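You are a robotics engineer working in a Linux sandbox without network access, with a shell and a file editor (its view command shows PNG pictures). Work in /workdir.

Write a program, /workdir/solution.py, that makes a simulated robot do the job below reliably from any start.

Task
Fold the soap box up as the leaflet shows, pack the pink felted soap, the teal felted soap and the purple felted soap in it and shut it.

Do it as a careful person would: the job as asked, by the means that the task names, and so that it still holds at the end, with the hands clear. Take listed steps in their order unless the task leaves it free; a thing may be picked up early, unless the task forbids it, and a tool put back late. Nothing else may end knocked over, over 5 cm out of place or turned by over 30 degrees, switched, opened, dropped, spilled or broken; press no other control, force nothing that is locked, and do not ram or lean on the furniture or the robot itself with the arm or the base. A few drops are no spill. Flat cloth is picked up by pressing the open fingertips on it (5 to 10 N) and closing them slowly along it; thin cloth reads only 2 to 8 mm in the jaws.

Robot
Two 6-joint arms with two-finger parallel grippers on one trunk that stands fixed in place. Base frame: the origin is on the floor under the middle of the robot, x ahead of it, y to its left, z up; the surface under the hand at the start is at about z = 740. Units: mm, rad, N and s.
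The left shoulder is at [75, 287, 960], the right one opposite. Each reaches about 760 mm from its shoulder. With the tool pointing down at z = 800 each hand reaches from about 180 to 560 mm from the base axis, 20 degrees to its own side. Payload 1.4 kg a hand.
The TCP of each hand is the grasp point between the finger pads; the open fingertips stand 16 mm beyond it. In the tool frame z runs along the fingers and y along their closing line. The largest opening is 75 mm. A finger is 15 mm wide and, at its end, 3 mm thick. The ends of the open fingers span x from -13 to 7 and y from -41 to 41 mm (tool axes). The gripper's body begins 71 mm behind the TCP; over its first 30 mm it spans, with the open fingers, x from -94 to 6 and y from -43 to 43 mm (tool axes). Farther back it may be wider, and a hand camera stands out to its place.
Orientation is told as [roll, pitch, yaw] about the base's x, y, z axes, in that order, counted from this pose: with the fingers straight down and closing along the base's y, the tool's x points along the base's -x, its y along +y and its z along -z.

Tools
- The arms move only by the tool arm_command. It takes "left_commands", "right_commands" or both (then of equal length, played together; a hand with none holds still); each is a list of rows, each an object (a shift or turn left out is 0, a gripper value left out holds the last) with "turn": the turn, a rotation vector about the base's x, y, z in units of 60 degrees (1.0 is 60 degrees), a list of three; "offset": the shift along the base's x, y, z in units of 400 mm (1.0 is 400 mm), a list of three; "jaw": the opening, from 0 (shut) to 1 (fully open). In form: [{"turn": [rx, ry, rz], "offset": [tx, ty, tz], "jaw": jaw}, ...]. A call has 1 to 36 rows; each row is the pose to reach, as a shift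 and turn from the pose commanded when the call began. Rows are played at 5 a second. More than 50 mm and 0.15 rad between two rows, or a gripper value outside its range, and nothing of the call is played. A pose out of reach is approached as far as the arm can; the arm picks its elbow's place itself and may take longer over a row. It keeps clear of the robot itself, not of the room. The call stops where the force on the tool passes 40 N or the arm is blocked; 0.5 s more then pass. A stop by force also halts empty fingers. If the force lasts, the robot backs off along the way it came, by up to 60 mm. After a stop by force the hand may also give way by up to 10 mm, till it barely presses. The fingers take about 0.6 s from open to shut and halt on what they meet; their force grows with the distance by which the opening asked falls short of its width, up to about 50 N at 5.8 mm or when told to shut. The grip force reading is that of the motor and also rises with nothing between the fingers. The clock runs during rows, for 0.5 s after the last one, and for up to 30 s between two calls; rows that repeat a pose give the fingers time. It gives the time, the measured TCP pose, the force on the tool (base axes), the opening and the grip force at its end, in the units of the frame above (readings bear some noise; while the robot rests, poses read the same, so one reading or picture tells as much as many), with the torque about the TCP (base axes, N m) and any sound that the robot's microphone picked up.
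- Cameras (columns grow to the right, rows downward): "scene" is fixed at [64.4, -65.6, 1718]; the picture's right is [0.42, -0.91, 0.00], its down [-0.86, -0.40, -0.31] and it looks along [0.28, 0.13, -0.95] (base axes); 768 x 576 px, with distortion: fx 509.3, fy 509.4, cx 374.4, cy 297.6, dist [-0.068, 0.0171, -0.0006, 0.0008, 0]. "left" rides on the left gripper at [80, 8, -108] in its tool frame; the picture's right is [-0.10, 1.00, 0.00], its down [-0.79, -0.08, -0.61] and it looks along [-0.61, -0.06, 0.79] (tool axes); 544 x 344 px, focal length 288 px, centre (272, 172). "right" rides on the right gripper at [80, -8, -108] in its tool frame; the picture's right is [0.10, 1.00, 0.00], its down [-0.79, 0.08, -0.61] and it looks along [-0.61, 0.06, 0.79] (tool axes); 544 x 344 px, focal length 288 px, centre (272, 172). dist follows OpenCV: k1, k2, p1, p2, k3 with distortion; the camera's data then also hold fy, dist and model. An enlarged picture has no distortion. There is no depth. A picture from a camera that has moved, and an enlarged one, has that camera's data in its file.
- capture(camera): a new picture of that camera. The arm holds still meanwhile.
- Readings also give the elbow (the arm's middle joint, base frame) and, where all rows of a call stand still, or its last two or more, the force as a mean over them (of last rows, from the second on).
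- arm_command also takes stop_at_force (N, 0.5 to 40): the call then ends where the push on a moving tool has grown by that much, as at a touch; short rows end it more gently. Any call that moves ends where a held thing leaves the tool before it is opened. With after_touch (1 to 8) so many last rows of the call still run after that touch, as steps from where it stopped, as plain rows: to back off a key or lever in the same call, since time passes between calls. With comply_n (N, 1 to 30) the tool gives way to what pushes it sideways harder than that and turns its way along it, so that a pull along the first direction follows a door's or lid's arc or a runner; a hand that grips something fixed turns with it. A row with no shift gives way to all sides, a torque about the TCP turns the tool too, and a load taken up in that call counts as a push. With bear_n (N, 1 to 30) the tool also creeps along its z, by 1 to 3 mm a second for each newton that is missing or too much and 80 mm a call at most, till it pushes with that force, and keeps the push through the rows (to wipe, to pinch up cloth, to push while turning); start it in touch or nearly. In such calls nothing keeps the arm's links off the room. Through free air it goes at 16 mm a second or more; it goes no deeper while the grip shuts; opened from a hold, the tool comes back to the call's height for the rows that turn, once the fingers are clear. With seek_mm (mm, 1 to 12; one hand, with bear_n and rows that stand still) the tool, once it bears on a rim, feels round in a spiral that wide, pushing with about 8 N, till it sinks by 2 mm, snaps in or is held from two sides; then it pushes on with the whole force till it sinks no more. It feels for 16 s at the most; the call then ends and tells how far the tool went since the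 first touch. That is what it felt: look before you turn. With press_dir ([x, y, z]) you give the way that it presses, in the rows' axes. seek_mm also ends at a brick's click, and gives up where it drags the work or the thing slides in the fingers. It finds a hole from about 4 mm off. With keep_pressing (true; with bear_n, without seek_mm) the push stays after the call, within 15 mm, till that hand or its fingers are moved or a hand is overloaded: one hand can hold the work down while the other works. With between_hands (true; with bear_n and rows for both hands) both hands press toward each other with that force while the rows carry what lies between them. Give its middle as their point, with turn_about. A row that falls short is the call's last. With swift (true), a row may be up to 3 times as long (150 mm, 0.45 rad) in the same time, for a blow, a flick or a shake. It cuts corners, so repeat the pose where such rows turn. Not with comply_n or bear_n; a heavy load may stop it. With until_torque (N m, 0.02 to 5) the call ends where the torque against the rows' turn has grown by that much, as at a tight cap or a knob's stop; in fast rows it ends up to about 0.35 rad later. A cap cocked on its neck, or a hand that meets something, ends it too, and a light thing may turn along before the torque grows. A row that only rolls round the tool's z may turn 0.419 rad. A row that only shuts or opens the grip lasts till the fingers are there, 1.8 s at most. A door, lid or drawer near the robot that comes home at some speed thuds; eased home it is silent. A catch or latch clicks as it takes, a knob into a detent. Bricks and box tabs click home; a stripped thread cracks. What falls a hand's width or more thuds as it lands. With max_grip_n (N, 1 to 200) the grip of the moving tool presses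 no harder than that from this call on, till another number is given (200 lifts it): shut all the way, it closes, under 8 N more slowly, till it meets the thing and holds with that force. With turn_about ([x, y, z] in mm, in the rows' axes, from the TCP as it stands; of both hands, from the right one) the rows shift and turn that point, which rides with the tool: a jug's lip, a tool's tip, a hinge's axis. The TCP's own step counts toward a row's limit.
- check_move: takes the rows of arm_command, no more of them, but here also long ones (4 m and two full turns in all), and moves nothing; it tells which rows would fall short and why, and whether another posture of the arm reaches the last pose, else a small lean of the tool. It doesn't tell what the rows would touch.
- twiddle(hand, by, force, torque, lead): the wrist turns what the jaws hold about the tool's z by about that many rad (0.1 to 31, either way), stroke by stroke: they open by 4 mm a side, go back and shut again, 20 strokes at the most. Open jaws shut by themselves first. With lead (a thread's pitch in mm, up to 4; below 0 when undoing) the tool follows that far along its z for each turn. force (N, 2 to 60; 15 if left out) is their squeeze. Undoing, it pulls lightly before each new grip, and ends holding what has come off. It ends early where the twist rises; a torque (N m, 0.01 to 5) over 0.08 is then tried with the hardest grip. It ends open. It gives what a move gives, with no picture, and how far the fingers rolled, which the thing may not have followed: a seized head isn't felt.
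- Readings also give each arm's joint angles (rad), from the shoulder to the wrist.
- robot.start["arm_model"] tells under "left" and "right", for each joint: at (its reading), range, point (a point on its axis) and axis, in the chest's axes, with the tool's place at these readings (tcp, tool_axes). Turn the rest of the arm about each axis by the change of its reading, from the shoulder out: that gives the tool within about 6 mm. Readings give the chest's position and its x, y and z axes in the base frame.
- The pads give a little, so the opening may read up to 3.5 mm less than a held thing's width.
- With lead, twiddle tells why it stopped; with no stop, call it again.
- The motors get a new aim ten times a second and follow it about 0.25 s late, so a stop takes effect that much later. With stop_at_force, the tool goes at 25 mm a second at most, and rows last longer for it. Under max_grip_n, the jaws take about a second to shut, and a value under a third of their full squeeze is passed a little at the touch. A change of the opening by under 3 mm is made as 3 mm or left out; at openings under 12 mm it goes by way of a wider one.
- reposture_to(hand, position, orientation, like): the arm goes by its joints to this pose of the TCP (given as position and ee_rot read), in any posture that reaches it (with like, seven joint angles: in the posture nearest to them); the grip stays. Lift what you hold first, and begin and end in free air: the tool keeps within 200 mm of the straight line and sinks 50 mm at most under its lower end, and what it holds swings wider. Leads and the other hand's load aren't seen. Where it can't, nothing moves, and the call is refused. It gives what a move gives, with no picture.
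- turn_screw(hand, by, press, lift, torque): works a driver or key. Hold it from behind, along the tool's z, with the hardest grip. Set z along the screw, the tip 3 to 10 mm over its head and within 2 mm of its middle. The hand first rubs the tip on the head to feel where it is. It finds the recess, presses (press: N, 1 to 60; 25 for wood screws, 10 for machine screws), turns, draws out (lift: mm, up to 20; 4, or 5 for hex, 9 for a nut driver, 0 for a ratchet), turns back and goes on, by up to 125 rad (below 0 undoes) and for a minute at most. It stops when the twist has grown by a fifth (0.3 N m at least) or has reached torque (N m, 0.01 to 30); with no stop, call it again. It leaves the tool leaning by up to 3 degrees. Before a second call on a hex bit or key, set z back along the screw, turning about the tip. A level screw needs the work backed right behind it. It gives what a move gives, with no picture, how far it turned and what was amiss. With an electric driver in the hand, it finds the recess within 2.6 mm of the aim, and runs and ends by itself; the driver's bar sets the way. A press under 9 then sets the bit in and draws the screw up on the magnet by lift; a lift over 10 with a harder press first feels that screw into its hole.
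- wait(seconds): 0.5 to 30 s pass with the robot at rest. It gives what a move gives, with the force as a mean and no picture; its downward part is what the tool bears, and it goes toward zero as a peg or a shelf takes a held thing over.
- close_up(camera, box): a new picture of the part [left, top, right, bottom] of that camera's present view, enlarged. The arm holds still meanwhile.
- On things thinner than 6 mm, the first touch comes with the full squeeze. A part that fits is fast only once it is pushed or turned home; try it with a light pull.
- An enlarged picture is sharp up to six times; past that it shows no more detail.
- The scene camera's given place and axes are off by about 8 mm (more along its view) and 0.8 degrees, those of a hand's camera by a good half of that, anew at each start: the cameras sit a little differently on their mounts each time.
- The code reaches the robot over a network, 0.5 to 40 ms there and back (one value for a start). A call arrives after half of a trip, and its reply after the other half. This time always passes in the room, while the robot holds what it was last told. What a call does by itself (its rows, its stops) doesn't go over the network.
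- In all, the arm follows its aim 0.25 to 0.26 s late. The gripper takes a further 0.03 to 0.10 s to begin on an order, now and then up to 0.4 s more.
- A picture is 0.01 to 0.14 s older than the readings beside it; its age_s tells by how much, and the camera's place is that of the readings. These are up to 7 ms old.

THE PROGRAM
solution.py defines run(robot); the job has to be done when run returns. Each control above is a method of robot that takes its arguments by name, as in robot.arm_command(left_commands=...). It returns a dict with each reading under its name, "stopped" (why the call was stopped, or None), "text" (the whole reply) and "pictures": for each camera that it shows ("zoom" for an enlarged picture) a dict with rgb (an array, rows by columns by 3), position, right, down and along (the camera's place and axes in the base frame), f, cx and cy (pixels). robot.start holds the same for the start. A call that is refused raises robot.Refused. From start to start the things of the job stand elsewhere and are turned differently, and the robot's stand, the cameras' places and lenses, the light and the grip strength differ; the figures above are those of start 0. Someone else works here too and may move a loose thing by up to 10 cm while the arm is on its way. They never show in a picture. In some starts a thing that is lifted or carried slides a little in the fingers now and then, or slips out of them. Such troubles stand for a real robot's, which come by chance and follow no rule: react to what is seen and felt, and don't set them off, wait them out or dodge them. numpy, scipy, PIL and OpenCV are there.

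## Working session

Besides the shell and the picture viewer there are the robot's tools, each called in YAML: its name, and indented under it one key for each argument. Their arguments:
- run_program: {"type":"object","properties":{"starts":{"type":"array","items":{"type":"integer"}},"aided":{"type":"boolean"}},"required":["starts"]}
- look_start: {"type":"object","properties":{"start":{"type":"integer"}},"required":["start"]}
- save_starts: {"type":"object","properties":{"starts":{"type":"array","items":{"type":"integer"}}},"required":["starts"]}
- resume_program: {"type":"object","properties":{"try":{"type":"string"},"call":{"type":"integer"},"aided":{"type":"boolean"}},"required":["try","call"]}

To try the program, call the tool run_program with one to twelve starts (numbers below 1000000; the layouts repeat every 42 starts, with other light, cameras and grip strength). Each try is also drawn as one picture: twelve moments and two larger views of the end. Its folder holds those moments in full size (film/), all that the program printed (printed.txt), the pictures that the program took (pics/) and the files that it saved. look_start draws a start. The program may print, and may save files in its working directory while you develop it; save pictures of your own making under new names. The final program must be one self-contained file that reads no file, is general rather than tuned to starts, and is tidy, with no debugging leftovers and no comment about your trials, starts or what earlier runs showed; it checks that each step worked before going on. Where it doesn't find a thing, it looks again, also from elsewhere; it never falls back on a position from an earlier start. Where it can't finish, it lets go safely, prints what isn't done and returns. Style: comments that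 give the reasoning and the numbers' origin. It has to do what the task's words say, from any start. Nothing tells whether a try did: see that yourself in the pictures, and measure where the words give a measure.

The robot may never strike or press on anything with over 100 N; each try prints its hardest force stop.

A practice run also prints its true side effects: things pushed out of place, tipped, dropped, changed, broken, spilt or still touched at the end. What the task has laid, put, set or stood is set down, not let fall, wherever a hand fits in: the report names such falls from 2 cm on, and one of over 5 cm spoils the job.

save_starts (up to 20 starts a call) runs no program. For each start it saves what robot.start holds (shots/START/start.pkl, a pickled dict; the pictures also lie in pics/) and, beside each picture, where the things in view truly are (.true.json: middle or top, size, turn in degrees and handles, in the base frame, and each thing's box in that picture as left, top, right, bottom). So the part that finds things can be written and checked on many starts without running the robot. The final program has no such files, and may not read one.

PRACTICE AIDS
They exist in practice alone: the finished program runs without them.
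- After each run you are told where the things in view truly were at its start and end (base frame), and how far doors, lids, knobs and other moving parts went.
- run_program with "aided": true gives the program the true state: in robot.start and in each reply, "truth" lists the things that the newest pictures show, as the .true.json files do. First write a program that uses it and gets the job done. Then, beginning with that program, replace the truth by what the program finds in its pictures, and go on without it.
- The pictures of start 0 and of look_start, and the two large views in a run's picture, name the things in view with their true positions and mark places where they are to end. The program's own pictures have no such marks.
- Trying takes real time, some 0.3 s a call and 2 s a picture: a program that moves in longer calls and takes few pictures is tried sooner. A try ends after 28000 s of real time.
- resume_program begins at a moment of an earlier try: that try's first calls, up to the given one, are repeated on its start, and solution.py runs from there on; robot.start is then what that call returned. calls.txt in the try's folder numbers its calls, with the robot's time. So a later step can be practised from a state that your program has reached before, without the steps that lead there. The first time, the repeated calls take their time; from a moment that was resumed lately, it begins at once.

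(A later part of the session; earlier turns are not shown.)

```bash
cd /workdir && cat dev.py g1.py
```

```text
from core import *
import core,pickle
np.set_printoptions(precision=1,suppress=True,linewidth=200)
from card import NAMES as _N
TN={'soap box '+v:k.replace('F',' front ear').replace('B',' back ear').replace('W',' wing') for k,v in _N.items()}
LOG=None
def log(*a):
    global LOG
    if LOG is None: LOG=open('log.txt','w')
    print(*[round(x,1) if isinstance(x,float) else x for x in a],file=LOG,flush=True)
class Spy:
    """logs odd texts, counts calls, keeps truth"""
    def __init__(s,r,n=0): s._r=r;s.n=n;s.start=r.start;s.T={};s.Refused=r.Refused;s.note(r.start)
    def note(s,d):
        s.new={t['name']:t for t in d.get('truth',[])};s.T.update(s.new)
    def __getattr__(s,k):
        def f(**kw):
            d=getattr(s._r,k)(**kw);s.n+=1
            if k in('capture','close_up'): s.note(d)
            else:
                x=[l[:260] for l in d['text'].split('\n') if not l.startswith(('left_','right_','chest','t:','stops so far','left joints allow','right joints allow'))]
                if x and k=='arm_command': log('  TEXT',s.n,x)
            return d
        return f
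short=lambda k:''.join(w[0] for w in k.split()).upper() if ' ' in k else k
_last={}
def truth(rig,tag='',cam='scene'):
    if cam: v=rig.overview() if cam=='scene' else rig.look(cam)
    T=rig.robot.T;b=T.get('soap box',{})
    a={TN[k]:t['now'] for k,t in T.items() if k in TN}
    log(rig.robot.n,tag,'(%d %d %d%s)'%(*b.get('centre',(0,0))[:2],b.get('yaw',0),' tilt %d'%b['tilt'] if b.get('tilt') else ''),' '.join(f'{short(k)}={a[k]}' for k in NAMES if abs(a.get(k,0)-_last.get(k,0))>.7));_last.update({k:v for k,v in a.items() if abs(v-_last.get(k,0))>.7})
    return a
def keep(rig,name):
    d={k:v for k,v in rig.__dict__.items() if k!='robot'};d['reading']={k:v for k,v in rig.reading.items() if k!='pictures'}
    pickle.dump((d,rig.robot.n),open(name+'.pkl','wb'));log('KEEP',name,'call',rig.robot.n)
def restore(robot,path):
    d,n=pickle.load(open('/workdir/runs/'+path+'.pkl','rb'));rig=Rig.__new__(Rig);rig.holder=None;rig.__dict__.update(d);rig.robot=Spy(robot,n);return rig
def overlay(box,view,name,s=2):
    im=cv2.resize(view.rgb.astype(np.uint8),None,fx=s,fy=s,interpolation=cv2.INTER_CUBIC)
    _,_,px,_,backed=visible_edges(box,view)
    for p,b in zip(px,backed): cv2.circle(im,tuple(int(round(x)) for x in (p+.5)*s-.5),1,(0,80,255) if b else (255,0,0),-1)
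    cv2.imwrite(name+'.jpg',im[...,::-1])
def boot(robot,dx=290):
    rig=Rig(Spy(robot));T=rig.robot.T['soap box'];rig.belief.put(Box(T['centre'][:2],T['yaw']))
    rig.fixtures=np.array([[T['centre'][0]+dx,y,z,20] for y in range(-100,500,30) for z in range(750,1050,30)],float)
    return rig
def calibrate(rig,h,n=3):
    box=rig.belief.box;rng=np.random.default_rng(2);ob=rig.obstacles(h);C=[]
    for i in range(600):
        el=rng.uniform(0,40);az=rng.uniform(0,360);ro=rng.uniform(0,360)
        R=aim([sin(el)*cos(az),sin(el)*sin(az),-cos(el)],vec(cos(ro),sin(ro),0));a=R@[-.61,0,.79]
        if a[2]>-.75: continue
        P=Pose(box.world([0,0,0])-a*300,R,at=(80,0,-108));q=P.joints(h)
        if joint_room(q)>.15 and rig.clearance(h,q,ob)>40: C.append((q,P))
    C.sort(key=lambda c:c[0][5]*SIDE[h]);C=[C[int(f*(len(C)-1))] for f in np.linspace(.03,.97,n)]
    for i,(q,P) in enumerate(C):
        rig.travel(h,P);v=rig.look(h)
        if i==0: rig.belief.learn_mount(v,finger_tips(v))
        rig.belief=rig.belief.fitted([v],reaches=(24,16,10,6,4,3,3));log(h,np.round(agreement(rig.belief.box,[v])),np.degrees(rig.belief.offsets(h)),rig.belief.box.xy)
_sv=[0];CHEAT=[True]
def see(rig,cams,ranges={},tag='',**kw):
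    vs=[rig.overview() if c=='scene' else rig.look(c) for c in cams];pri=rig.belief;_sv[0]+=1
    T={TN[k]:t['now'] for k,t in rig.robot.T.items() if k in TN}
    pickle.dump(([pack(v) for v in vs],pri,ranges,T,rig.robot.T.get('soap box'),{h:(rig.joints(h),rig.opening(h)) for h in HANDS}),open(f'v{_sv[0]:02d}.pkl','wb'))
    if CHEAT[0]:
        pri=pri.copy();pri.angles.update(T);ranges={k:v for k,v in ranges.items() if k not in T}
    rig.belief=pri.followed(vs,ranges,**kw)
    for v in vs: overlay(rig.belief.box,v,f'o{_sv[0]:02d}{v.camera[0]}_{tag}')
    truth(rig,tag,None);log('   seen',rig.belief.box.xy,rig.belief.box.yaw,{k:round(float(rig.belief.angles[k]),1) for k in ranges},np.round(agreement(rig.belief.box,vs)))
def pack(v):
    d={k:x for k,x in v.__dict__.items() if k not in('tan','light')};d['rgb']=cv2.imencode('.png',v.rgb.astype(np.uint8))[1];return d

def calib(rig):
    v=rig.overview();rig.belief=rig.belief.followed([v],{},30,4);log('scene',v.tan.shape,v.focal,np.round(agreement(rig.belief.box,[v])),rig.belief.state[27:])
    for h in HANDS: calibrate(rig,h);rig.travel(h,PARKED[h])
def leaflet25(rig):
    rig.fixtures=np.array([[*(vec(620,511,740)+(vec(661,99,740)-vec(620,511,740))*a+vec(64,6,295)*b),8] for a in np.linspace(0,1,22) for b in np.linspace(0,1,16)])
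def tips(rig,h,c):
    w=rig.opening(h);o=[]
    for k in(-1,1):
        x=rig.belief.box.local(rig.pose(h,(0,k*c.flip*w/2,TIP)).x)-c.origin;o+=[-x@c.out,x[2]]
    return np.array(o+[w,rig.reading[h+'_gripper_force']])
def parts(hand,pose,ob=None,w=50):
    q=pose.joints(hand)
    if q is None or joint_room(q)<-1: return None
    l=pose.command(hand);s=arm_spheres(hand,q,w)
    return np.degrees(q).round().astype(int).tolist(),round(float(joint_room(q)),2),round(float(joint_room(l)),2),round(body_room(arm_spheres(hand,l,w))),round((s[:-8,2]-s[:-8,3]).min()-TABLE),None if ob is None else round(gap(s[:-8],ob))
def offline(path):
    global LOG
    import sys;LOG=sys.stdout;return restore(type('R',(),{'start':{},'Refused':0}),path)
import sys,time;sys.path.insert(0,'/workdir')
from dev import *
def choose(rig,name,alongs,keys,leans=(0,20,-20)):
    box=rig.belief.box;ob=np.vstack([rig.fixtures,card_spheres(box,[n for n in NAMES if name not in lineage(n)])]);best=(-1e9,)
    for h,al,fl,le in itertools.product(HANDS,alongs,(1,-1),leans):
        c=Hinge(name,al,fl,le);e=ease(h,keys(c,box)+[c.pose(box,30,110,-3,75)],ob)[0]
        sc=min(e,20)-abs(le)/4-abs(al-alongs[0])/15+e/100+(fl>0)
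        if sc>best[0]: best=(sc,h,c,e)
    log('choose',name,best[1],best[2].origin,best[2].flip,best[2].lean,best[3]);return best[1:3]
def hover(rig,h,c,rng={},tag=''):
    rig.travel(h,c.pose(rig.belief.box,30,110,-3,75));rig.grip(h,75,rows=1) if rig.opening(h)<70 else 0;see(rig,['scene',h],rng,tag)
def leave(rig,h,c,w):
    rig.grip(h,w,rows=3);p=rig.pose(h);rig.move(h,p,speed=15);rig.move(h,p.shifted(-p.R[:,2]*30+EZ*25))
def prise(rig,h,c,F=16,L=2,r=35):
    B=rig.belief.box;e=c.width*cos(B.angles[c.name]);w=e+17
    rig.move(h,c.pose(B,10,9,-3,w),speed=10,jaw=w,max_grip_n=200);rig.settle(h)
    rig.move(h,c.pose(B,10,1.5,-3,w,0,.15),c.pose(B,10,1.5,-3,w,4,.15),speed=4)
    w=e+5;rig.grip(h,w,rows=2);log(' near',tips(rig,h,c));rig.move(h,c.pose(B,4,1.5,-3,w,4,.15),c.pose(B,4,1.5,-3,w,F,.15,L),speed=5);log(' pressed',tips(rig,h,c))
    w=e-1;rig.grip(h,w,rows=3);log(' clamp',w,tips(rig,h,c))
    ok=rig.move(h,c.pose(B,2,1.5,r,w+3,F,0,L),rate=2,speed=8);log(' rolled',tips(rig,h,c))
    if ok: rig.robot.wait(seconds=3);rig.move(h,c.pose(B,2,1.5,r-15,w+3,F/3),c.pose(B,2,3,r-15,w+3),rate=5)
    leave(rig,h,c,w+14)
def pinch(rig,h,c,r=32):
    B=rig.belief.box;w=c.width*cos(B.angles[c.name])+18
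    rig.move(h,c.pose(B,10,9,-5,w),speed=10,jaw=w,max_grip_n=200);rig.settle(h)
    rig.move(h,c.pose(B,9,3,-5,w,2),speed=4)
    rig.grip(h,0,rows=5);log(' pinch',tips(rig,h,c))
    ok=rig.opening(h)<8;z=np.clip(tips(rig,h,c)[1],4,40)
    arc=lambda t,f:c.pose(B,z*sin(t)+1.4*cos(t),z*cos(t),t,2.5,f)
    if ok: ok=rig.move(h,*[arc(t,2.5) for t in np.linspace(0,r,4)],speed=8);log(' over',tips(rig,h,c));rig.robot.wait(seconds=4)
    if ok: rig.move(h,arc(r/2,2),arc(0,1),rate=6)
    leave(rig,h,c,56)
def squeeze(rig,h,c,goal,r=32,F=16,L=4):
    B=rig.belief.box;a0=B.angles[c.name];W=c.width;X=min(W+8,65-W*cos(a0));log(' X',X)
    rig.move(h,c.pose(B,X,W+15,4,75),speed=15,jaw=75,max_grip_n=200);rig.move(h,c.pose(B,X,9,4,75),speed=10);rig.settle(h)
    rig.move(h,c.pose(B,X,1.5,4,75),c.pose(B,X,1.5,4,75,4),c.pose(B,X,1.5,4,75,F),speed=4);log(' pressed',tips(rig,h,c))
    ok=rig.move(h,c.pose(B,X,1.5,r,75,F,0,L),rate=3);log(' rolled',tips(rig,h,c))
    g=180-goal;w=75
    for k in range(5):
        s0,z0,s,z=tips(rig,h,c)[:4];th=180-np.degrees(np.arctan2(z-z0+1.35,s)-1.35/np.hypot(s,z));log('  at',w,th,tips(rig,h,c))
        if not ok or th>goal-2: break
        end=max(min(s0*sin(g)/sin(g+r)-2,w-3.1),w-25)
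        if end<10: break
        ws=np.linspace(w,end,int((w-end)/3.05)+1);w=end
        ok=rig.follow(h,[c.pose(B,X,1.5,r,x+2,F,0,L) for x in np.r_[ws[1:],end,end]],np.r_[ws[0],ws[1:],end])
    if ok:
        rig.robot.wait(seconds=7);truth(rig,'',h)
        ws=np.linspace(w,75,9)[1:];rig.follow(h,[c.pose(B,X,1.5,r,w,F/2) for w in ws],ws);rig.move(h,c.pose(B,X,3,15,75))
    leave(rig,h,c,75)
def fold(rig,name,alongs,goal=87):
    last=None;extra=0
    for k in range(10):
        a0=rig.belief.box.angles[name]
        if a0>goal-4: return
        if a0<25: op,keys=prise,lambda c,b:[c.pose(b,10,1,-3,64,16,.15,2),c.pose(b,2,1,35,50,16,0,2)]
        elif a0<55: op,keys=pinch,lambda c,b:[c.pose(b,10,2,-3,64,10),c.pose(b,3,6,30,0)]
        else: op,keys=lambda *a:squeeze(*a,148),lambda c,b:[c.pose(b,48,2,4,75,14),c.pose(b,48,2,32,75,14)]
        h,c=choose(rig,name,alongs,keys)
        if (h,c.flip,c.lean,*c.origin)!=last: rig.travel(OTHER[h],PARKED[OTHER[h]]);hover(rig,h,c)
        last=(h,c.flip,c.lean,*c.origin)
        op(rig,h,c);hover(rig,h,c,{name:(0,120)},'after')
def ear(rig,name,lo,hi):
    goal=(lo+hi)/2/.6;angs=lambda a,b:np.linspace(a,b,int(abs(b-a)/5)+2)
    for k in range(4):
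        box=rig.belief.box;a0=box.angles[name]
        if a0>lo: return
        ob=np.vstack([rig.fixtures,card_spheres(box)]);best=(-1e9,)
        for h,fl,le in itertools.product(HANDS,(1,-1),(10,15,20,25)):
            c=Corner(name,fl,le,62);ps=[c.pose(box,a,1.5,16)[0] for a in(-12,60,goal)]+[c.pose(box,-12,110)[0]]
            good=(ps[1].R[:,0]@box.R@c.way(150))>0
            e=ease(h,ps,ob)[0];sc=min(e,12)+20*good-abs(le-15)/4+e/100
            if sc>best[0]: best=(sc,h,c,e,good)
        _,h,c,e,good=best;log('choose',name,h,c.flip,c.lean,e,good,'top', c.pose(box,60)[0].R[:,2]@box.R@c.way(150))
        rig.travel(OTHER[h],PARKED[OTHER[h]]);s=a0-14
        rig.travel(h,c.pose(box,s,110)[0]);rig.grip(h,75,rows=1);see(rig,['scene',h]);B=rig.belief.box
        P,w=c.pose(B,s,55);rig.move(h,P,speed=20,jaw=w);rig.move(h,c.pose(B,s,9)[0]);rig.settle(h)
        rig.move(h,c.pose(B,s)[0],c.pose(B,s,1.5,4)[0],c.pose(B,s,1.5,16)[0],speed=4)
        def go(a,b,F):
            ps,ws=zip(*[c.pose(B,x,1.5,F) for x in angs(a,b)]);ok=rig.follow(h,ps+ps[-1:],ws[:1]+ws);P,w=c.pose(B,b,1.5,F);p=rig.pose(h,P.at)
            log('  swept',b,(p.x-P.x)@B.R,np.degrees(rotvec(p.R@P.R.T)),w,rig.opening(h));return ok
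        ok=go(s,60,16);truth(rig,'',h);ok=ok and go(60,goal,16)
        if ok: rig.robot.wait(seconds=7);truth(rig,'',h);ok=go(goal,.6*goal-15,12)
        p=rig.pose(h);rig.move(h,p,p.shifted(-p.R[:,2]*65),speed=15);rig.grip(h,75,rows=1)
        rig.travel(h,c.pose(B,60,120)[0]);see(rig,['scene',h],{name:(0,120)},'after');goal+=10
def tip_pose(c,box,s,z,roll,w,k,fs=0,fz=0):
    "fingertip k (-1 inner, 1 outer) at s inward, z up"
    R=box.R@turn(c.axis,roll)@turn(c.out,c.lean)@aim(-EZ,c.out*c.flip)
    return Pose(box.world(c.origin-c.out*s+EZ*z),R,vec(-7*np.sign(round(R[2,0],1)),k*c.flip*w/2,TIP),EZ*fz-box.R@c.out*fs)
def pressers(box,spots,tilts,aways):
    for spot,tilt,away,az in itertools.product(spots,tilts,aways,range(0,360,30)):
        R=box.R@aim(-EZ*cos(tilt)-vec(cos(away),sin(away),0)*sin(tilt),vec(cos(az),sin(az),0))
        yield Pose(box.world([*spot,1.5]),R,vec(-7*np.sign(round(R[2,0],1)),0,TIP),-EZ*18)
def team(rig,h,options,holds):
    "options: list of (thing, poses, opening)"
    box=rig.belief.box;card=card_spheres(box);ob=np.vstack([rig.fixtures,card]);g=OTHER[h];H=[];W=[]
    for P in holds:
        e,s=ease(g,[P,P.shifted(EZ*50)],ob,0)
        if e>0: H.append((min(e,gap(s,card)+3),P,s))
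    for o,ps,w in options:
        e,s=ease(h,ps,rig.fixtures,w)
        if e>0: W.append((e,o,s))
    H.sort(key=lambda x:-x[0]);best=max(((min(a[0],b[0],gap(a[2],b[2])-10,12)-abs(a[1].lean)/5+b[0]/100,a[1],b[1]) for a in W for b in H[:60]),key=lambda x:x[0])
    log('team',len(W),len(H),best[0],best[1].flip,best[1].lean,best[1].origin,box.local(best[2].x),best[2].R[:,2]@box.R,best[2].R[:,0]@box.R);return best[1:]
def hold(rig,g,P):
    rig.travel(g,P.shifted(EZ*50));rig.grip(g,0,rows=1);rig.move(g,P.shifted(EZ*8));rig.settle(g)
    rig.move(g,P.pushing((0,0,0)),P.pushing(-EZ*4),P,speed=5);rig.holder=g
def unhold(rig,g):
    rig.holder=None;p=rig.pose(g);rig.move(g,p,p.shifted(EZ*25-p.R[:,2]*40),speed=15)
def where(rig,h,c,k):
    x=rig.belief.box.local(rig.pose(h,(0,k*c.flip*rig.opening(h)/2,TIP)).x)-c.origin;return vec(-x@c.out,x[2],rig.opening(h))
def dirn(a): return vec(-cos(a),sin(a))
```

```bash
cd /workdir && cat g2.py g3.py f2.py solution.py logs.sh mont.py
```

```text
import sys;sys.path.insert(0,'/workdir')
from g1 import *
def chain_pose(c,B,back,lid,roll,ell,f=0):
    x=vec(0,1.35)+47*dirn(back)+163.5*dirn(back+lid)+ell*dirn(90+roll)
    return tip_pose(c,B,*x,roll,0,0,*(dirn(back+lid+90)*f))
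def lid_path(c,B,ell,n=30):
    return [chain_pose(c,B,b,l,r,ell,np.interp(b,[0,20],[0,1.2])) for b,l,r in np.linspace((0,0,0),(90,22,15),n)]
def back_up(rig):
    box=rig.belief.box;opts=[]
    for fl,le in itertools.product((1,-1),(0,15,-15)):
        c=Hinge('back',0,fl,le);opts.append((c,lid_path(c,box,10,6)+[chain_pose(c,box,0,0,45,10)],30))
    c,P=team(rig,'left',opts,pressers(box,[(0,-15),(-30,-15),(30,-15)],(20,30),(240,270,300)));h='left'
    cf=Hinge('flap',0,c.flip,c.lean)
    hover(rig,h,cf);B=rig.belief.box
    hold(rig,'right',Pose(B.world(box.local(P.x)),B.R@box.R.T@P.R,P.at,P.force))
    w=cf.width*cos(B.angles['flap'])+18
    rig.move(h,cf.pose(B,10,9,-5,w),speed=10,jaw=w,max_grip_n=200);rig.settle(h)
    rig.move(h,cf.pose(B,9,3,-5,w,2),speed=4);rig.grip(h,0,rows=5);log(' pinch',tips(rig,h,cf));truth(rig,'',h)
    ell=np.clip(tips(rig,h,cf)[1]-1,0,30);ps=lid_path(c,B,ell)
    ok=rig.move(h,*ps[:15],speed=20);truth(rig);ok=ok and rig.move(h,*ps[15:],speed=20);log(' top',where(rig,h,c,0));rig.robot.wait(seconds=3);truth(rig);keep(rig,'up')
    ok=ok and rig.move(h,*[p.pushing(-p.force*.3) for p in ps[::-1]],speed=20);truth(rig,'down',h)
    arc=lambda t,f:cf.pose(B,ell*sin(t)+1.4*cos(t),1+ell*cos(t),t,2.5,f)
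    ok=ok and rig.move(h,*[arc(t,2.5) for t in np.linspace(0,40,5)],speed=8);rig.robot.wait(seconds=4);truth(rig,'rolled',h)
    if ok: rig.move(h,arc(20,2),arc(0,1),rate=6)
    leave(rig,h,cf,60);unhold(rig,'right');rig.travel('right',PARKED['right']);hover(rig,h,cf,tag='laid')
class Twist:
    lean=0
    def __init__(s,name,flip,r=40,depth=14):
        par,pt,ax,ol=PANELS[name];ol=np.array(ol);s.name,s.flip,s.parent=name,flip,par
        s.out=np.cross(EZ,vec(*ax,0));s.up=abs(vec(*ax,0))*np.sign(ol.mean(0)@np.abs(ax))
        line=vec(*pt,0)+s.out*r+s.up*np.arange(0,340,.5)[:,None]
        s.origin=line[inside(ol,line[:,:2])][-1]-s.up*depth+EZ*CARD/2
    def pose(s,box,a,lift=0,extra={}):
        R,t=box.changed({s.name:a}|extra).placed()[s.name]
        return Pose(R@(s.origin+s.up*lift)+t,R@aim(-s.up,EZ*s.flip))
def twist(rig,name,top,h='left',holds=None):
    box=rig.belief.box;a0=box.angles[name];g=OTHER[h]
    opts=[(c,[c.pose(box,a) for a in np.linspace(a0,top,6)]+[c.pose(box,a0,60)],30) for c in (Twist(name,1),Twist(name,-1))]
    if rig.holder is None: c,P=team(rig,h,opts,holds)
    else:
        ob=rig.obstacles(h,['base']);es=[ease(h,o[1],ob,30)[0] for o in opts];c=opts[int(np.argmax(es))][0];log('ease',es)
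    rig.travel(h,c.pose(box,a0,90));rig.grip(h,75,rows=1);see(rig,['scene',h]);B=rig.belief.box
    if rig.holder is None: hold(rig,g,Pose(B.world(box.local(P.x)),B.R@box.R.T@P.R,P.at,P.force))
    a0=B.angles[name]
    rig.move(h,c.pose(B,a0,35),speed=20,jaw=36,max_grip_n=200);rig.move(h,c.pose(B,a0));rig.settle(h,1.5)
    rig.grip(h,0,rows=4);log(' pinch',rig.opening(h));truth(rig,'',h)
    arc=lambda a,b:[c.pose(B,x) for x in np.linspace(a,b,int(abs(b-a)/6)+2)[1:]]
    ok=rig.follow(h,arc(a0,top));P=rig.goal[h];p=rig.pose(h);log(' turned',ok,(p.x-P.x)@B.R,np.degrees(rotvec(p.R@P.R.T))@B.R,rig.opening(h));rig.robot.wait(seconds=6);truth(rig,'',h)
    if ok: ok=rig.follow(h,arc(top,.63*top-6))
    rig.grip(h,24);p=rig.pose(h);rig.move(h,p,p.shifted(-p.R[:,2]*70),speed=20,jaw=50);truth(rig,'done',h);unhold(rig,g);rig.travel(g,PARKED[g])
def flatten(rig,h,c,goal,r=32,F=16,L=3):
    B=rig.belief.box;a0=B.angles[c.name];W=c.width;X=min(W+8,65-W*cos(a0));log(' X',X)
    rig.move(h,c.pose(B,X,W+15,4,75),speed=15,jaw=75,max_grip_n=200);rig.move(h,c.pose(B,X,9,4,75),speed=10);rig.settle(h)
    rig.move(h,c.pose(B,X,1.5,4,75),c.pose(B,X,1.5,4,75,4),c.pose(B,X,1.5,4,75,F),speed=4);log(' pressed',tips(rig,h,c))
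    ok=rig.move(h,c.pose(B,X,1.5,r,75,F,0,L),rate=3);log(' rolled',tips(rig,h,c))
    w=X*sin(42)/sin(42+r)-2;ws=np.linspace(75,w,int((75-w)/3.05)+1)
    ok=ok and rig.follow(h,[c.pose(B,X,1.5,r,x+2,F,np.interp(x,[w,60],[.3,0]),L) for x in np.r_[ws[1:],w,w]],np.r_[ws,w]);log(' closed',tips(rig,h,c));truth(rig,'',h)
    rho=np.hypot(X-w*cos(r),w*sin(r));e=np.degrees(np.arcsin(rho*sin(180-goal)/w))
    if ok: ok=rig.move(h,c.pose(B,rho*cos(180-goal)+w*cos(e),1.5,e,w,F+2,.65),rate=2);log(' flat',tips(rig,h,c))
    if ok:
        rig.robot.wait(seconds=8);truth(rig,'',h);rig.move(h,c.pose(B,X+3,1.5,r,w,F,.3),rate=3)
        ws=np.linspace(w,75,9)[1:];rig.follow(h,[c.pose(B,X+3,1.5,r,w,F/2) for w in ws],ws);rig.move(h,c.pose(B,X+3,3,15,75))
    leave(rig,h,c,75)

def crease(rig,name,alongs,r=45):
    last=None
    for k in range(6):
        a0=rig.belief.box.angles[name]
        if a0>60: return
        if a0<22: op,keys=prise,lambda c,b:[c.pose(b,10,1,-3,54,16,.15,2),c.pose(b,2,1,35,40,16,0,2)]
        else: op,keys=lambda *a:pinch(*a,r),lambda c,b:[c.pose(b,10,2,-3,54,10),c.pose(b,8,8,r,0)]
        h,c=choose(rig,name,alongs,keys,(0,20,-20,35,-35))
        if (h,c.flip,c.lean,*c.origin)!=last: rig.travel(OTHER[h],PARKED[OTHER[h]]);hover(rig,h,c)
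        last=(h,c.flip,c.lean,*c.origin)
        op(rig,h,c);hover(rig,h,c,{name:(0,120)},'after')
def flat(rig,name,alongs,goal):
    h,c=choose(rig,name,alongs,lambda c,b:[c.pose(b,45,2,4,75,14),c.pose(b,45,2,32,75,14)],(0,20,-20,35,-35))
    hover(rig,h,c);flatten(rig,h,c,goal);hover(rig,h,c,{name:(0,120)},'flat')
import sys;sys.path.insert(0,'/workdir')
from g2 import *
SEATS=[(0,-33,0),(34,36,90),(-34,36,90)]
def soap_pose(xy,yaw,z,fl,le,ro=0):
    return Pose([*xy,z],turn(EZ,yaw)@turn(EX,ro)@turn(EY,le)@aim(-EZ,EY*fl),(0,0,10))
def plan_pack(rig,xy,yaw,seat,h='right'):
    B=rig.belief.box;ob=np.vstack([rig.fixtures,card_spheres(B)]);best=(-1e9,)
    for fl,le,ro in itertools.product((1,-1),(0,15,-15,30,-30,40,-40),(0,8,-8)):
        P=soap_pose(xy,yaw,755,fl,le,ro);e=ease(h,[P,P.shifted(EZ*50)],ob,62)[0]
        if e<0: continue
        for t,ro2 in itertools.product((0,180),(0,8,-8)):
            Q=soap_pose(B.world([*seat[:2],0])[:2],B.yaw+seat[2]+t,754.5,fl,le,ro2);f=ease(h,[Q,Q.shifted(EZ*60)],ob,56)[0]
            sc=min(e,f,12)-abs(le)/6-abs(ro)/2-abs(ro2)/2
            if sc>best[0]: best=(sc,P,Q,(fl,le,ro,t,ro2,e,f))
    log('plan',best[0],best[-1]);return best
def pack1(rig,name,seat,h='right'):
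    T=rig.robot.T[name+' felted soap'];best=plan_pack(rig,np.array(T['centre'][:2])+[5,0],T['yaw'],seat)
    if best[0]<-10: return False
    _,P,Q,_=best
    rig.travel(h,P.shifted(EZ*60));rig.move(h,P.shifted(EZ*20),jaw=66);rig.settle(h,1.5);rig.move(h,P);rig.grip(h,0,20,rows=6);log('grip',rig.opening(h),rig.reading[h+'_gripper_force'])
    rig.move(h,P.shifted(EZ*70));rig.travel(h,Q.shifted(EZ*75));rig.move(h,Q.shifted(EZ*8));rig.settle(h,1.5);rig.move(h,Q);rig.grip(h,57);rig.move(h,Q.shifted(EZ*70));rig.overview()
    log(name,rig.belief.box.local(rig.robot.T[name+' felted soap']['centre']));return True
def pull(rig,name,by,h='right',F=6):
    T=rig.robot.T[name+' felted soap'];x=vec(*T['centre'][:2],767)+[5,0,0];d=turn(EZ,T['yaw'])@EY;d*=np.sign(d@(x-shoulder(h)));best=(-1e9,)
    for tilt,fl in itertools.product((20,30,40,50),(1,-1)):
        R=aim(d*sin(tilt)-EZ*cos(tilt),np.cross(EZ,d)*fl);P=Pose(x+EZ,R,(-7*np.sign(R[2,0]),0,TIP),-EZ*F)
        e=ease(h,[P,P.shifted(EZ*30),P.shifted(-d*by,P.force)],rig.fixtures,30)[0]
        if min(e,10)-tilt/10>best[0]: best=(min(e,10)-tilt/10,P,tilt)
    P=best[1];log('pull',best[0],best[2]);rig.travel(h,P.shifted(EZ*30));rig.move(h,P.shifted(EZ*6),jaw=30,max_grip_n=200);rig.settle(h,1.5)
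    rig.move(h,P.pushing((0,0,0)),P,speed=4);log(rig.pose(h).x);f=-EZ*F-d*F*.4
    rig.move(h,P.shifted(-d*10,f),P.shifted(-d*by,f),speed=8);log(rig.pose(h).x);p=rig.pose(h);rig.move(h,p,p.shifted(EZ*40));rig.travel(h,PARKED[h]);rig.robot.capture(camera='scene');log(rig.robot.T[name+' felted soap']['centre'],rig.robot.T.get('soap tray'))
def raise_path(c,B,ell,flap,end=55,n=16):
    return [chain_pose(c,B,a,a/8,a*9/8+np.interp(a,[0,20],[flap,flap-12])-90,ell,np.interp(a,[0,20],[0,.8])) for a in np.linspace(0,end,n)]
def push_pose(c,B,al,f=0,deep=0):
    b=min(al,90);x=vec(0,1.35)+47*dirn(b)+140*dirn(al)+(2.5-deep)*dirn(al-90)
    c.lean=np.interp(al,[30,90,180],[-42,-28,-8])
    return tip_pose(c,B,*x,-np.interp(al,[30,90,180],[58,40,10]),0,0,*(dirn(al+90)*f))
def reraise(rig):
    box=rig.belief.box;opts=[];h='left';a0=box.angles['flap']
    for fl,le in itertools.product((1,-1),(0,15,-15)):
        c=Hinge('back',0,fl,le);opts.append((c,raise_path(c,box,14,a0,n=5),30))
    c,P=team(rig,'left',opts,[p.shifted(EZ*23,p.force*.6) for p in pressers(box,[(-15,-30),(15,-30)],(25,35),(240,270,300))])
    cf=Hinge('flap',0,c.flip,c.lean);hover(rig,h,cf);B=rig.belief.box
    hold(rig,'right',Pose(B.world(box.local(P.x)),B.R@box.R.T@P.R,P.at,P.force))
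    ps=raise_path(c,B,14,a0);p=ps[0]
    rig.move(h,p.shifted(-p.R[:,2]*45),jaw=36,max_grip_n=200);rig.move(h,p);rig.settle(h,1.5);rig.grip(h,0,rows=4);log(' pinch',rig.opening(h));truth(rig,'',h)
    rig.move(h,*ps,speed=20);rig.robot.wait(seconds=3);truth(rig,'raised');rig.move(h,ps[-5].pushing((0,0,0)),speed=20)
    rig.grip(h,40);p=rig.pose(h);rig.move(h,p,p.shifted(-p.R[:,2]*50),speed=20);truth(rig,'let go')
def shut(rig):
    h='left';B=rig.belief.box;a0=B.angles['back']+B.angles['lid'];best=(-1e9,)
    for fl,le in itertools.product((1,-1),(0,)):
        c=Hinge('back',0,fl,le);e=ease(h,[push_pose(c,B,a,1.5) for a in np.linspace(a0-10,180,10)],rig.fixtures,0)[0]
        if min(e,15)-abs(le)/4>best[0]: best=(min(e,15)-abs(le)/4,c)
    c=best[1];log('shut',best[0],c.flip,c.lean,a0);a0=max(a0-8,1)+8;P=push_pose(c,B,a0-8)
    rig.travel(h,P.shifted(-P.R[:,2]*60));rig.move(h,P,jaw=0,max_grip_n=200)
    go=lambda a,b,f=1.2:rig.move(h,*[push_pose(c,B,x,f) for x in np.linspace(a,b,int(abs(b-a)/5)+2)[1:]],speed=15)
    go(a0-8,90);truth(rig,'90');go(90,115);truth(rig,'115');keep(rig,'115')
    for a,b in((115,135),(135,155),(155,165),(165,172),(172,180)):
        ok=go(a,b);t=truth(rig,b)
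        if not ok or t['lid']<b-90-25: log('jam');return
    for F in(5,10,18):
        rig.move(h,push_pose(c,B,180,F),speed=4);truth(rig,F)
    keep(rig,'pressed');p=rig.pose(h);rig.move(h,p,p.shifted(EZ*60),speed=10);rig.travel(h,PARKED[h]);truth(rig,'end')
def wing_pose(B,name,fl,al,gam,wing=88,lift=0,f=0):
    b=min(al*.88,90);R,t=B.changed({'back':b,'lid':al-b,name:wing}).placed()[name];o=EX*np.sign(PANELS[name][1][0]);z=-o*cos(gam)-EY*sin(gam)
    return Pose(R@(o*(82+17)+EY*248+EZ*CARD/2-z*lift)+t,R@aim(z,EZ*fl),force=B.R@vec(0,-sin(al),cos(al))*f)
def wing_path(B,name,fl,g0,g1,end=125,n=25):
    a0=B.angles['back']+B.angles['lid']
    return [wing_pose(B,name,fl,a,g,f=np.interp(a-a0,[0,20],[0,1.2])) for a,g in np.linspace((a0,g0),(end,g1),n)]
def by_wing(rig,name,fl,g0,g1,end):
    h='left';B=rig.belief.box;ps=wing_path(B,name,fl,g0,g1,end);a0=B.angles['back']+B.angles['lid'];log('ease',ease(h,ps,rig.obstacles(h,['base']),20)[0])
    W=lambda lift:wing_pose(B,name,fl,a0,g0,B.angles[name],lift)
    rig.travel(h,W(50));rig.move(h,W(30),jaw=36,max_grip_n=200);rig.move(h,W(0));rig.settle(h,1.5);rig.grip(h,0,20,rows=6);log(' pinch',rig.opening(h));truth(rig,'',h)
    rig.move(h,*ps[:13],speed=20);truth(rig,'half');rig.move(h,*ps[13:],speed=20);rig.robot.wait(seconds=7);truth(rig,'raised')
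    rig.move(h,*[p.pushing(0*p.force) for p in ps[-2:-11:-1]],speed=20);truth(rig,'back')
    rig.grip(h,30);p=rig.pose(h);rig.move(h,p,p.shifted(-p.R[:,2]*60),speed=20);truth(rig,'let go')
import sys;sys.path.insert(0,'/workdir')
from f1 import *
def tip_pose(c,box,s,z,roll,w,k,fs=0,fz=0):
    "fingertip k (-1 inner, 1 outer) at s inward, z up"
    R=box.R@turn(c.axis,roll)@turn(c.out,c.lean)@aim(-EZ,c.out*c.flip)
    return Pose(box.world(c.origin-c.out*s+EZ*z),R,vec(-7*np.sign(round(R[2,0],1)),k*c.flip*w/2,TIP),EZ*fz-box.R@c.out*fs)
def pressers(box,spots,tilts,aways):
    for spot,tilt,away,az in itertools.product(spots,tilts,aways,range(0,360,30)):
        R=box.R@aim(-EZ*cos(tilt)-vec(cos(away),sin(away),0)*sin(tilt),vec(cos(az),sin(az),0))
        yield Pose(box.world([*spot,1.5]),R,vec(-7*np.sign(round(R[2,0],1)),0,TIP),-EZ*18)
def team(rig,h,options,holds):
    "options: list of (thing, poses, opening)"
    box=rig.belief.box;card=card_spheres(box);ob=np.vstack([rig.fixtures,card]);g=OTHER[h];H=[];W=[]
    for P in holds:
        e,s=ease(g,[P,P.shifted(EZ*50)],ob,0)
        if e>0: H.append((min(e,gap(s,card)+3),P,s))
    for o,ps,w in options:
        e,s=ease(h,ps,rig.fixtures,w)
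        if e>0: W.append((e,o,s))
    H.sort(key=lambda x:-x[0]);best=max(((min(a[0],b[0],gap(a[2],b[2])-10,12)-abs(a[1].lean)/5+b[0]/100,a[1],b[1]) for a in W for b in H[:60]),key=lambda x:x[0])
    log('team',len(W),len(H),best[0],best[1].flip,best[1].lean,best[1].origin,box.local(best[2].x),best[2].R[:,2]@box.R,best[2].R[:,0]@box.R);return best[1:]
def hold(rig,g,P):
    rig.travel(g,P.shifted(EZ*50));rig.grip(g,0,rows=1);rig.move(g,P.shifted(EZ*8));rig.settle(g)
    rig.move(g,P.pushing((0,0,0)),P.pushing(-EZ*4),P,speed=5);rig.holder=g
def unhold(rig,g):
    rig.holder=None;p=rig.pose(g);rig.move(g,p,p.shifted(EZ*25-p.R[:,2]*40),speed=15)
def lift_path(c,B,R,N=5,end=100):
    ps=[]
    for f in np.arange(0,end+.1,2.5):
        over=np.interp(f,[0,30,90],[1.5,1.5,22]);rad=np.interp(f,[0,35,60],[N,N,0]);tan=np.interp(f,[0,10],[0,230/R])
        ps.append(tip_pose(c,B,-R*cos(f)-1.35*sin(f),1.35+R*sin(f)-over,-8,50,1,rad*cos(f)+tan*sin(f),-rad*sin(f)+tan*cos(f)))
    return ps
def where(rig,h,c,k):
    x=rig.belief.box.local(rig.pose(h,(0,k*c.flip*rig.opening(h)/2,TIP)).x)-c.origin;return vec(-x@c.out,x[2],rig.opening(h))
def lift(rig,h,c,R):
    B=rig.belief.box;T=lambda s,z,*f:tip_pose(c,B,s,z,-8,50,1,*f)
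    rig.move(h,T(-R-9,30),jaw=50,speed=20);rig.move(h,T(-R-9,7));rig.settle(h)
    rig.move(h,T(-R-9,0),T(-R-9,0,0,-2),T(-R,0,2,-2),T(-R,0,6,-1),speed=3);log(' at edge',where(rig,h,c,1))
    ps=lift_path(c,B,R);ok=rig.follow(h,ps[:13]);log(' 30',where(rig,h,c,1));truth(rig,'','scene')
    ok=ok and rig.follow(h,ps[13:]);log(' up',where(rig,h,c,1));rig.robot.wait(seconds=4);truth(rig,'','scene')
    if ok: rig.move(h,ps[-8].pushing((0,0,0)),ps[20].pushing((0,0,0)))
    p=rig.pose(h);rig.move(h,p.shifted(EZ*50),speed=20)
def roll_path(c,B,r0=55):
    keys=np.array([(-88,30,r0,46,0,0),(-25,31,r0,46,0,0),(-1.4,32,r0,46,5,-3),(-1.4,32,45,44,6,-3),(-1.4,32,30,41,6,-3.5),(-1.4,32,15,38,6,-4),(-1.4,32,0,34,6,-4),(-1.4,26,0,26,6,-4),(-1.4,21,0,17,6,-3),(-1.4,20,0,10,5,-2)],float)
    ps,ws,marks=[],[],[]
    for a,b,n in zip(keys,keys[1:],(8,6,4,5,5,5,4,3,3)):
        for s,z,r,w,fs,fz in np.linspace(a,b,n+1)[1:]: ps.append(tip_pose(c,B,s,z,-r,w,1,fs,fz));ws.append(w)
        marks.append(len(ps))
    return ps,ws,marks
def roll(rig,h,c,FM=19):
    B=rig.belief.box;ps,ws,marks=roll_path(c,B);P=ps[0];g=OTHER[h];H=rig.goal[g]
    def rehold():
        if rig.holder is None: rig.move(g,H);rig.holder=g
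    rig.travel(h,P.shifted(EZ*15-P.R[:,2]*15));rig.move(h,P,jaw=ws[0]);rig.settle(h,2)
    ok=rig.follow(h,ps[:marks[1]],ws[:marks[1]]);fz=-3;truth(rig,'',h)
    for z,r,w in ((30,45,45),(30,30,42),(30,15,39),(29,5,35),(25,0,28),(21,0,20),(20,0,13),(20,0,10)):
        for k in range(3):
            rehold();P=tip_pose(c,B,-1.4,z,-r,w,1,6 if w>15 else 3,fz);ok=rig.move(h,P,jaw=w,rate=3,speed=6)
            f=rig.push(h,P.at)@B.R;o=where(rig,h,c,1);fz=np.clip(f[2],-FM,-3) if ok else fz
            if ok and (o[1]<z+7 or P.force[2]<=-FM): break
        log(' roll',z,r,w,o,f,rig.reading[h+'_gripper_force']);truth(rig,'',h)
    keep(rig,'clamped')
    rig.grip(h,7,rows=5);log(' shut',where(rig,h,c,1),rig.reading[h+'_gripper_force']);truth(rig,'',h)
    p=rig.pose(h);rig.move(h,p);rig.grip(h,30);rig.move(h,p.shifted(-p.R[:,2]*60-B.R[:,1]*10),speed=20)
def dirn(a): return vec(-cos(a),sin(a))
def carry_path(c,B,ell,f1=85,phi=90,n=20):
    ps=[]
    for f,P in np.linspace((0,90),(f1,phi),n):
        x=vec(0,1.35)+47*dirn(f)+7*dirn((f+P)/2)+ell*dirn(P)
        ps.append(tip_pose(c,B,*x,P-90,0,0,*(dirn(f+90)*np.interp(f,[0,30],[0,3]))))
    return ps
def raise_end(rig,h,c,goal=25):
    for k in range(5):
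        hover(rig,h,c,{c.name:(0,70)} if k else {},'pr')
        if rig.belief.box.angles[c.name]+rig.belief.box.angles['inner']*(c.name=='top')>goal: return
        prise(rig,h,c)
def front(rig,stage=0):
    box=rig.belief.box;opts=[]
    for fl,le in itertools.product((1,-1),(0,15,25)):
        c=Hinge('front',0,fl,le);opts.append((c,carry_path(c,box,5)[::4]+roll_path(c,box)[0][::6],50))
    c,P=team(rig,'right',opts,pressers(box,[(0,35),(-30,35),(30,35)],(30,45),(60,90,120)));h='right'
    ci=Hinge('top',0,c.flip,c.lean);ci.width=51.5
    if stage<1:
        g,cp=choose(rig,'top',(0,),lambda c,b:[c.pose(b,10,1,-3,64,16,.15,2),c.pose(b,2,1,35,50,16,0,2)]);rig.travel(OTHER[g],PARKED[OTHER[g]]);cp.width=51.5;raise_end(rig,g,cp);keep(rig,'prised')
    if stage<2:
        rig.travel('left',PARKED['left']);hover(rig,h,ci);B=rig.belief.box
        hold(rig,'left',Pose(B.world(box.local(P.x)),B.R@box.R.T@P.R,P.at,P.force))
        w=ci.width*cos(B.angles['inner']+B.angles['top'])+18
        rig.move(h,ci.pose(B,10,9,-5,w),speed=10,jaw=w,max_grip_n=200);rig.settle(h)
        rig.move(h,ci.pose(B,9,3,-5,w,2),speed=4);rig.grip(h,0,rows=5);log(' pinch',tips(rig,h,ci));truth(rig,'',h)
        ell=np.clip(tips(rig,h,ci)[1]-8,0,35);ps=carry_path(c,B,ell)
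        ok=rig.move(h,*ps[:10]);truth(rig,'',h);ok=ok and rig.move(h,*ps[10:]);log(' top',where(rig,h,c,0));rig.robot.wait(seconds=5);truth(rig,'',h)
        if ok: rig.move(h,*ps[-1:10:-1],ps[11].pushing((0,0,0)))
        rig.grip(h,30);p=rig.pose(h);rig.move(h,p,p.shifted(-p.R[:,2]*60),speed=15)
        see(rig,['scene','right'],tag='lifted');keep(rig,'lifted')
    c.lean=max(c.lean,24);roll(rig,'right',c);unhold(rig,'left');see(rig,['scene','right'],tag='rolled');keep(rig,'rolled')
import sys;sys.path.insert(0,'/workdir')
from g3 import *
def run(robot):
    rig=restore(robot,'060_start25/packed')
    for n in('near wing','far wing'): flat(rig,n,(215,200,230),172)
    flat(rig,'flap',(0,),184);keep(rig,'flat');a=rig.belief.angles
    if a['back']*210+a['lid']*163>12*57: shut(rig)
#!/bin/bash
# logs.sh N [width] [grep -v pattern]
cd /workdir; for d in $(ls -d runs/* | sort -t/ -k2 -n | tail -${1:-1}); do echo "== $d"; grep -v -E "${3:-^err}" $d/log.txt | sed "s/ the commanded pose is now the measured one//; s/np.float64//g" | cut -c1-${2:-170}; tail -4 $d/printed.txt | cut -c1-200; done
import sys,glob,os,numpy as np,cv2
from PIL import Image
# mont.py pattern [cols] [width] [run]
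runs=sorted(glob.glob('/workdir/runs/*'),key=lambda d:int(os.path.basename(d).split('_')[0]))
d=runs[-1] if len(sys.argv)<5 else [r for r in runs if os.path.basename(r).startswith(sys.argv[4])][0]
f=[]
for p in sys.argv[1].split(','): f+=sorted(glob.glob(d+'/'+p))
cols=int(sys.argv[2]) if len(sys.argv)>2 else 3;w=int(sys.argv[3]) if len(sys.argv)>3 else 500
I=[]
for x in f:
    a=np.array(Image.open(x).convert('RGB'));a=cv2.resize(a,(w,int(w*a.shape[0]/a.shape[1])),interpolation=cv2.INTER_AREA)
    cv2.putText(a,os.path.basename(x)[:-4],(4,14),0,.5,(255,255,0),1);I.append(a)
h=max(a.shape[0] for a in I);I=[np.pad(a,((0,h-a.shape[0]),(0,0),(0,0))) for a in I]
while len(I)%cols:I.append(I[0]*0)
Image.fromarray(np.vstack([np.hstack(I[i:i+cols]) for i in range(0,len(I),cols)])).save('/workdir/tmp/a.png');print(len(f))
```

View /workdir/start0/pics/000_scene.png

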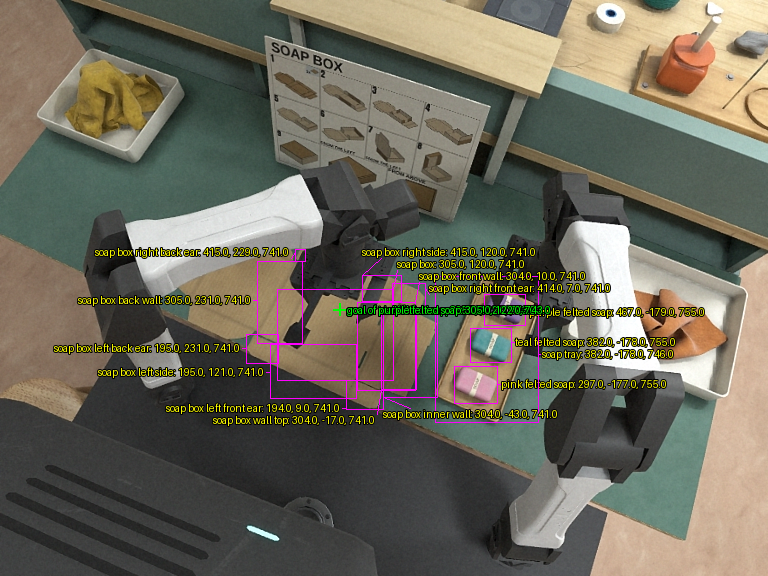

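```bash
cd /workdir && ls runs/063_start25 runs/063_start25/pics | head -60; ./logs.sh 1 200 'near \[|seen|pressed|rolled' | tail -30; cat shots/25/pics/000_scene.true.json | head -c 5000
```

```text
runs/063_start25:
calls.txt
film
film.png
flat.pkl
log.txt
o01l_.jpg
o01s_.jpg
o02l_flat.jpg
o02s_flat.jpg
o03l_.jpg
o03s_.jpg
o04l_flat.jpg
o04s_flat.jpg
o05l_.jpg
o05s_.jpg
o06l_flat.jpg
o06s_flat.jpg
pics
printed.txt
solution.py
v01.pkl
v02.pkl
v03.pkl
v04.pkl
v05.pkl
v06.pkl

runs/063_start25/pics:
863_zoom.json
863_zoom.png
864_left.json
864_left.png
875_left.json
875_left.png
878_left.json
878_left.png
886_zoom.json
886_zoom.png
887_left.json
887_left.png
889_zoom.json
889_zoom.png
890_left.json
890_left.png
899_left.json
899_left.png
902_left.json
902_left.png
910_zoom.json
910_zoom.png
911_left.json
911_left.png
913_zoom.json
913_zoom.png
914_left.json
914_left.png
925_left.json
925_left.png
928_left.json
== runs/063_start25
choose near wing left [-82. 200.   0.] 1 -20 22.9
792  (384 189 -13) top=88.5 back=3.8 lid=2.8 flap=94.0 far=89.1 FBE=91.7 FW=77.1 near=89.1 NFE=89.6 NBE=94.2 NW=77.1
 X 46.5
 closed [42.7  7.  17.6 23.2 29.8  0.1]
802  (384 189 -14) inner=90.6 back=-0.0 lid=0.0 NW=132.4
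 flat [43.4  5.4 13.7 10.5 30.1  0.1]
805  (384 189 -14) NW=152.9
814 flat (384 189 -14) lid=2.2 NW=91.0
choose far wing left [ 82. 200.   0.] 1 0 23.6
817  (384 189 -14) 
 X 46.5
 closed [41.9  5.6 17.1 21.5 29.5  0. ]
826  (383 189 -13) lid=0.0 FW=131.0
 flat [41.5  3.4 12.   8.2 29.8  0.1]
829  (383 189 -13) FW=151.1
838 flat (383 188 -13) lid=2.1 FW=90.0
choose flap left [  0. 297.   0.] 1 -20 29.4
841  (383 188 -13) 
 X 45.0
 closed [44.8  6.6 20.3 21.7 28.8  0. ]
851  (383 188 -13) lid=-0.0 flap=136.3
 flat [41.   7.  11.5  7.1 29.5  0. ]
854  (383 188 -13) flap=172.0
863 flat (383 188 -13) lid=2.1 flap=103.3
KEEP flat call 863
{"time_s": 0.0, "things": [{"name": "soap box", "centre": [388.0, 188.0, 741.0], "size": [173.0, 173.0, 3.0], "yaw": -5.0, "tilt": 0, "foot_top_z": [740.0, 743.0], "box": [237, 320, 332, 416]}, {"name": "pink felted soap", "centre": [485.0, -131.0, 755.0], "size": [74.0, 48.0, 23.0], "yaw": -97.0, "tilt": 0, "foot_top_z": [744.0, 767.0], "box": [409, 271, 448, 298]}, {"name": "soap box inside", "top": [388.0, 190.0, 743.0], "size": [146.0, 136.0], "yaw": -5.0}, {"name": "teal felted soap", "centre": [569.0, -140.0, 755.0], "size": [74.0, 48.0, 23.0], "yaw": -97.0, "tilt": 0, "foot_top_z": [744.0, 767.0], "box": [404, 232, 442, 258]}, {"name": "purple felted soap", "centre": [654.0, -150.0, 755.0], "size": [74.0, 48.0, 23.0], "yaw": -97.0, "tilt": 0, "foot_top_z": [744.0, 767.0], "box": [400, 195, 436, 220]}, {"name": "soap box left front ear", "centre": [268.0, 87.0, 741.0], "handles": [[275.0, 63.0, 741.0]], "moves": "turns", "axis": [-1.0, 0.09, 0.0], "pivot": [270.0, 116.0, 741.0], "now": -0.0, "shut_open": [90.0, 0.0], "box": [330, 402, 363, 427]}, {"name": "soap box left side", "centre": [278.0, 199.0, 741.0], "moves": "turns", "axis":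 [0.09, 1.0, 0.0], "pivot": [302.0, 197.0, 741.0], "now": 0.0, "shut_open": [90.0, 0.0], "box": [246, 403, 334, 433]}, {"name": "soap box front wall", "centre": [377.0, 79.0, 741.0], "moves": "turns", "axis": [-1.0, 0.09, 0.0], "pivot": [380.0, 102.0, 741.0], "now": -0.0, "shut_open": [90.0, 0.0], "box": [332, 366, 356, 404]}, {"name": "soap box wall top", "centre": [375.0, 52.0, 741.0], "moves": "turns", "axis": [-1.0, 0.09, 0.0], "pivot": [375.0, 55.0, 741.0], "now": -0.0, "shut_open": [90.0, 0.0]}, {"name": "soap box inner wall", "centre": [372.0, 26.0, 741.0], "handles": [[371.0, 11.0, 741.0]], "moves": "turns", "axis": [-1.0, 0.09, 0.0], "pivot": [374.0, 49.0, 741.0], "now": 0.0, "shut_open": [90.0, 0.0], "box": [355, 315, 382, 397]}, {"name": "soap box left back ear", "centre": [289.0, 308.0, 741.0], "handles": [[300.0, 327.0, 741.0]], "moves": "turns", "axis": [1.0, -0.09, 0.0], "pivot": [285.0, 282.0, 741.0], "now": 0.0, "shut_open": [90.0, 0.0], "box": [219, 416, 247, 440]}, {"name": "soap box right front ear", "centre": [487.0, 66.0, 741.0], "handles": [[480.0, 44.0, 741.0]], "moves": "turns", "axis": [-1.0, 0.09, 0.0], "pivot": [490.0, 95.0, 741.0], "now": -0.0, "shut_open": [90.0, 0.0], "box": [318, 297, 328, 310]}, {"name": "soap box back wall", "centre": [398.0, 298.0, 741.0], "moves": "turns", "axis": [1.0, -0.09, 0.0], "pivot": [396.0, 275.0, 741.0], "now": -0.0, "shut_open": [90.0, 0.0], "box": [213, 330, 244, 418]}, {"name": "soap box right side", "centre": [497.0, 178.0, 741.0], "moves": "turns", "axis": [-0.09, -1.0, 0.0], "pivot": [474.0, 180.0, 741.0], "now": 0.0, "shut_open": [90.0, 0.0], "box": [237, 297, 320, 329]}, {"name": "soap box right back ear", "centre": [508.0, 287.0, 741.0], "handles": [[505.0, 308.0, 741.0]], "moves": "turns", "axis": [1.0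, -0.09, 0.0], "pivot": [506.0, 261.0, 741.0], "now": 0.0, "shut_open": [90.0, 0.0], "box": [211, 308, 239, 332]}, {"name": "soap box left lid wing", "centre": [309.0, 415.0, 741.0], "handles": [[297.0, 427.0, 741.0]], "moves": "turns", "axis": [0.09, 1.0, 0.0], "pivot": [326.0, 411.0, 741.0], "now": 0.0, "shut_open": [90.0, 0.0], "box": [141, 416, 217, 445]}]}
```

```bash
cd /workdir && python3 mont.py 'o06s_flat.jpg,o06l_flat.jpg' 2 750
```

```text
2
```

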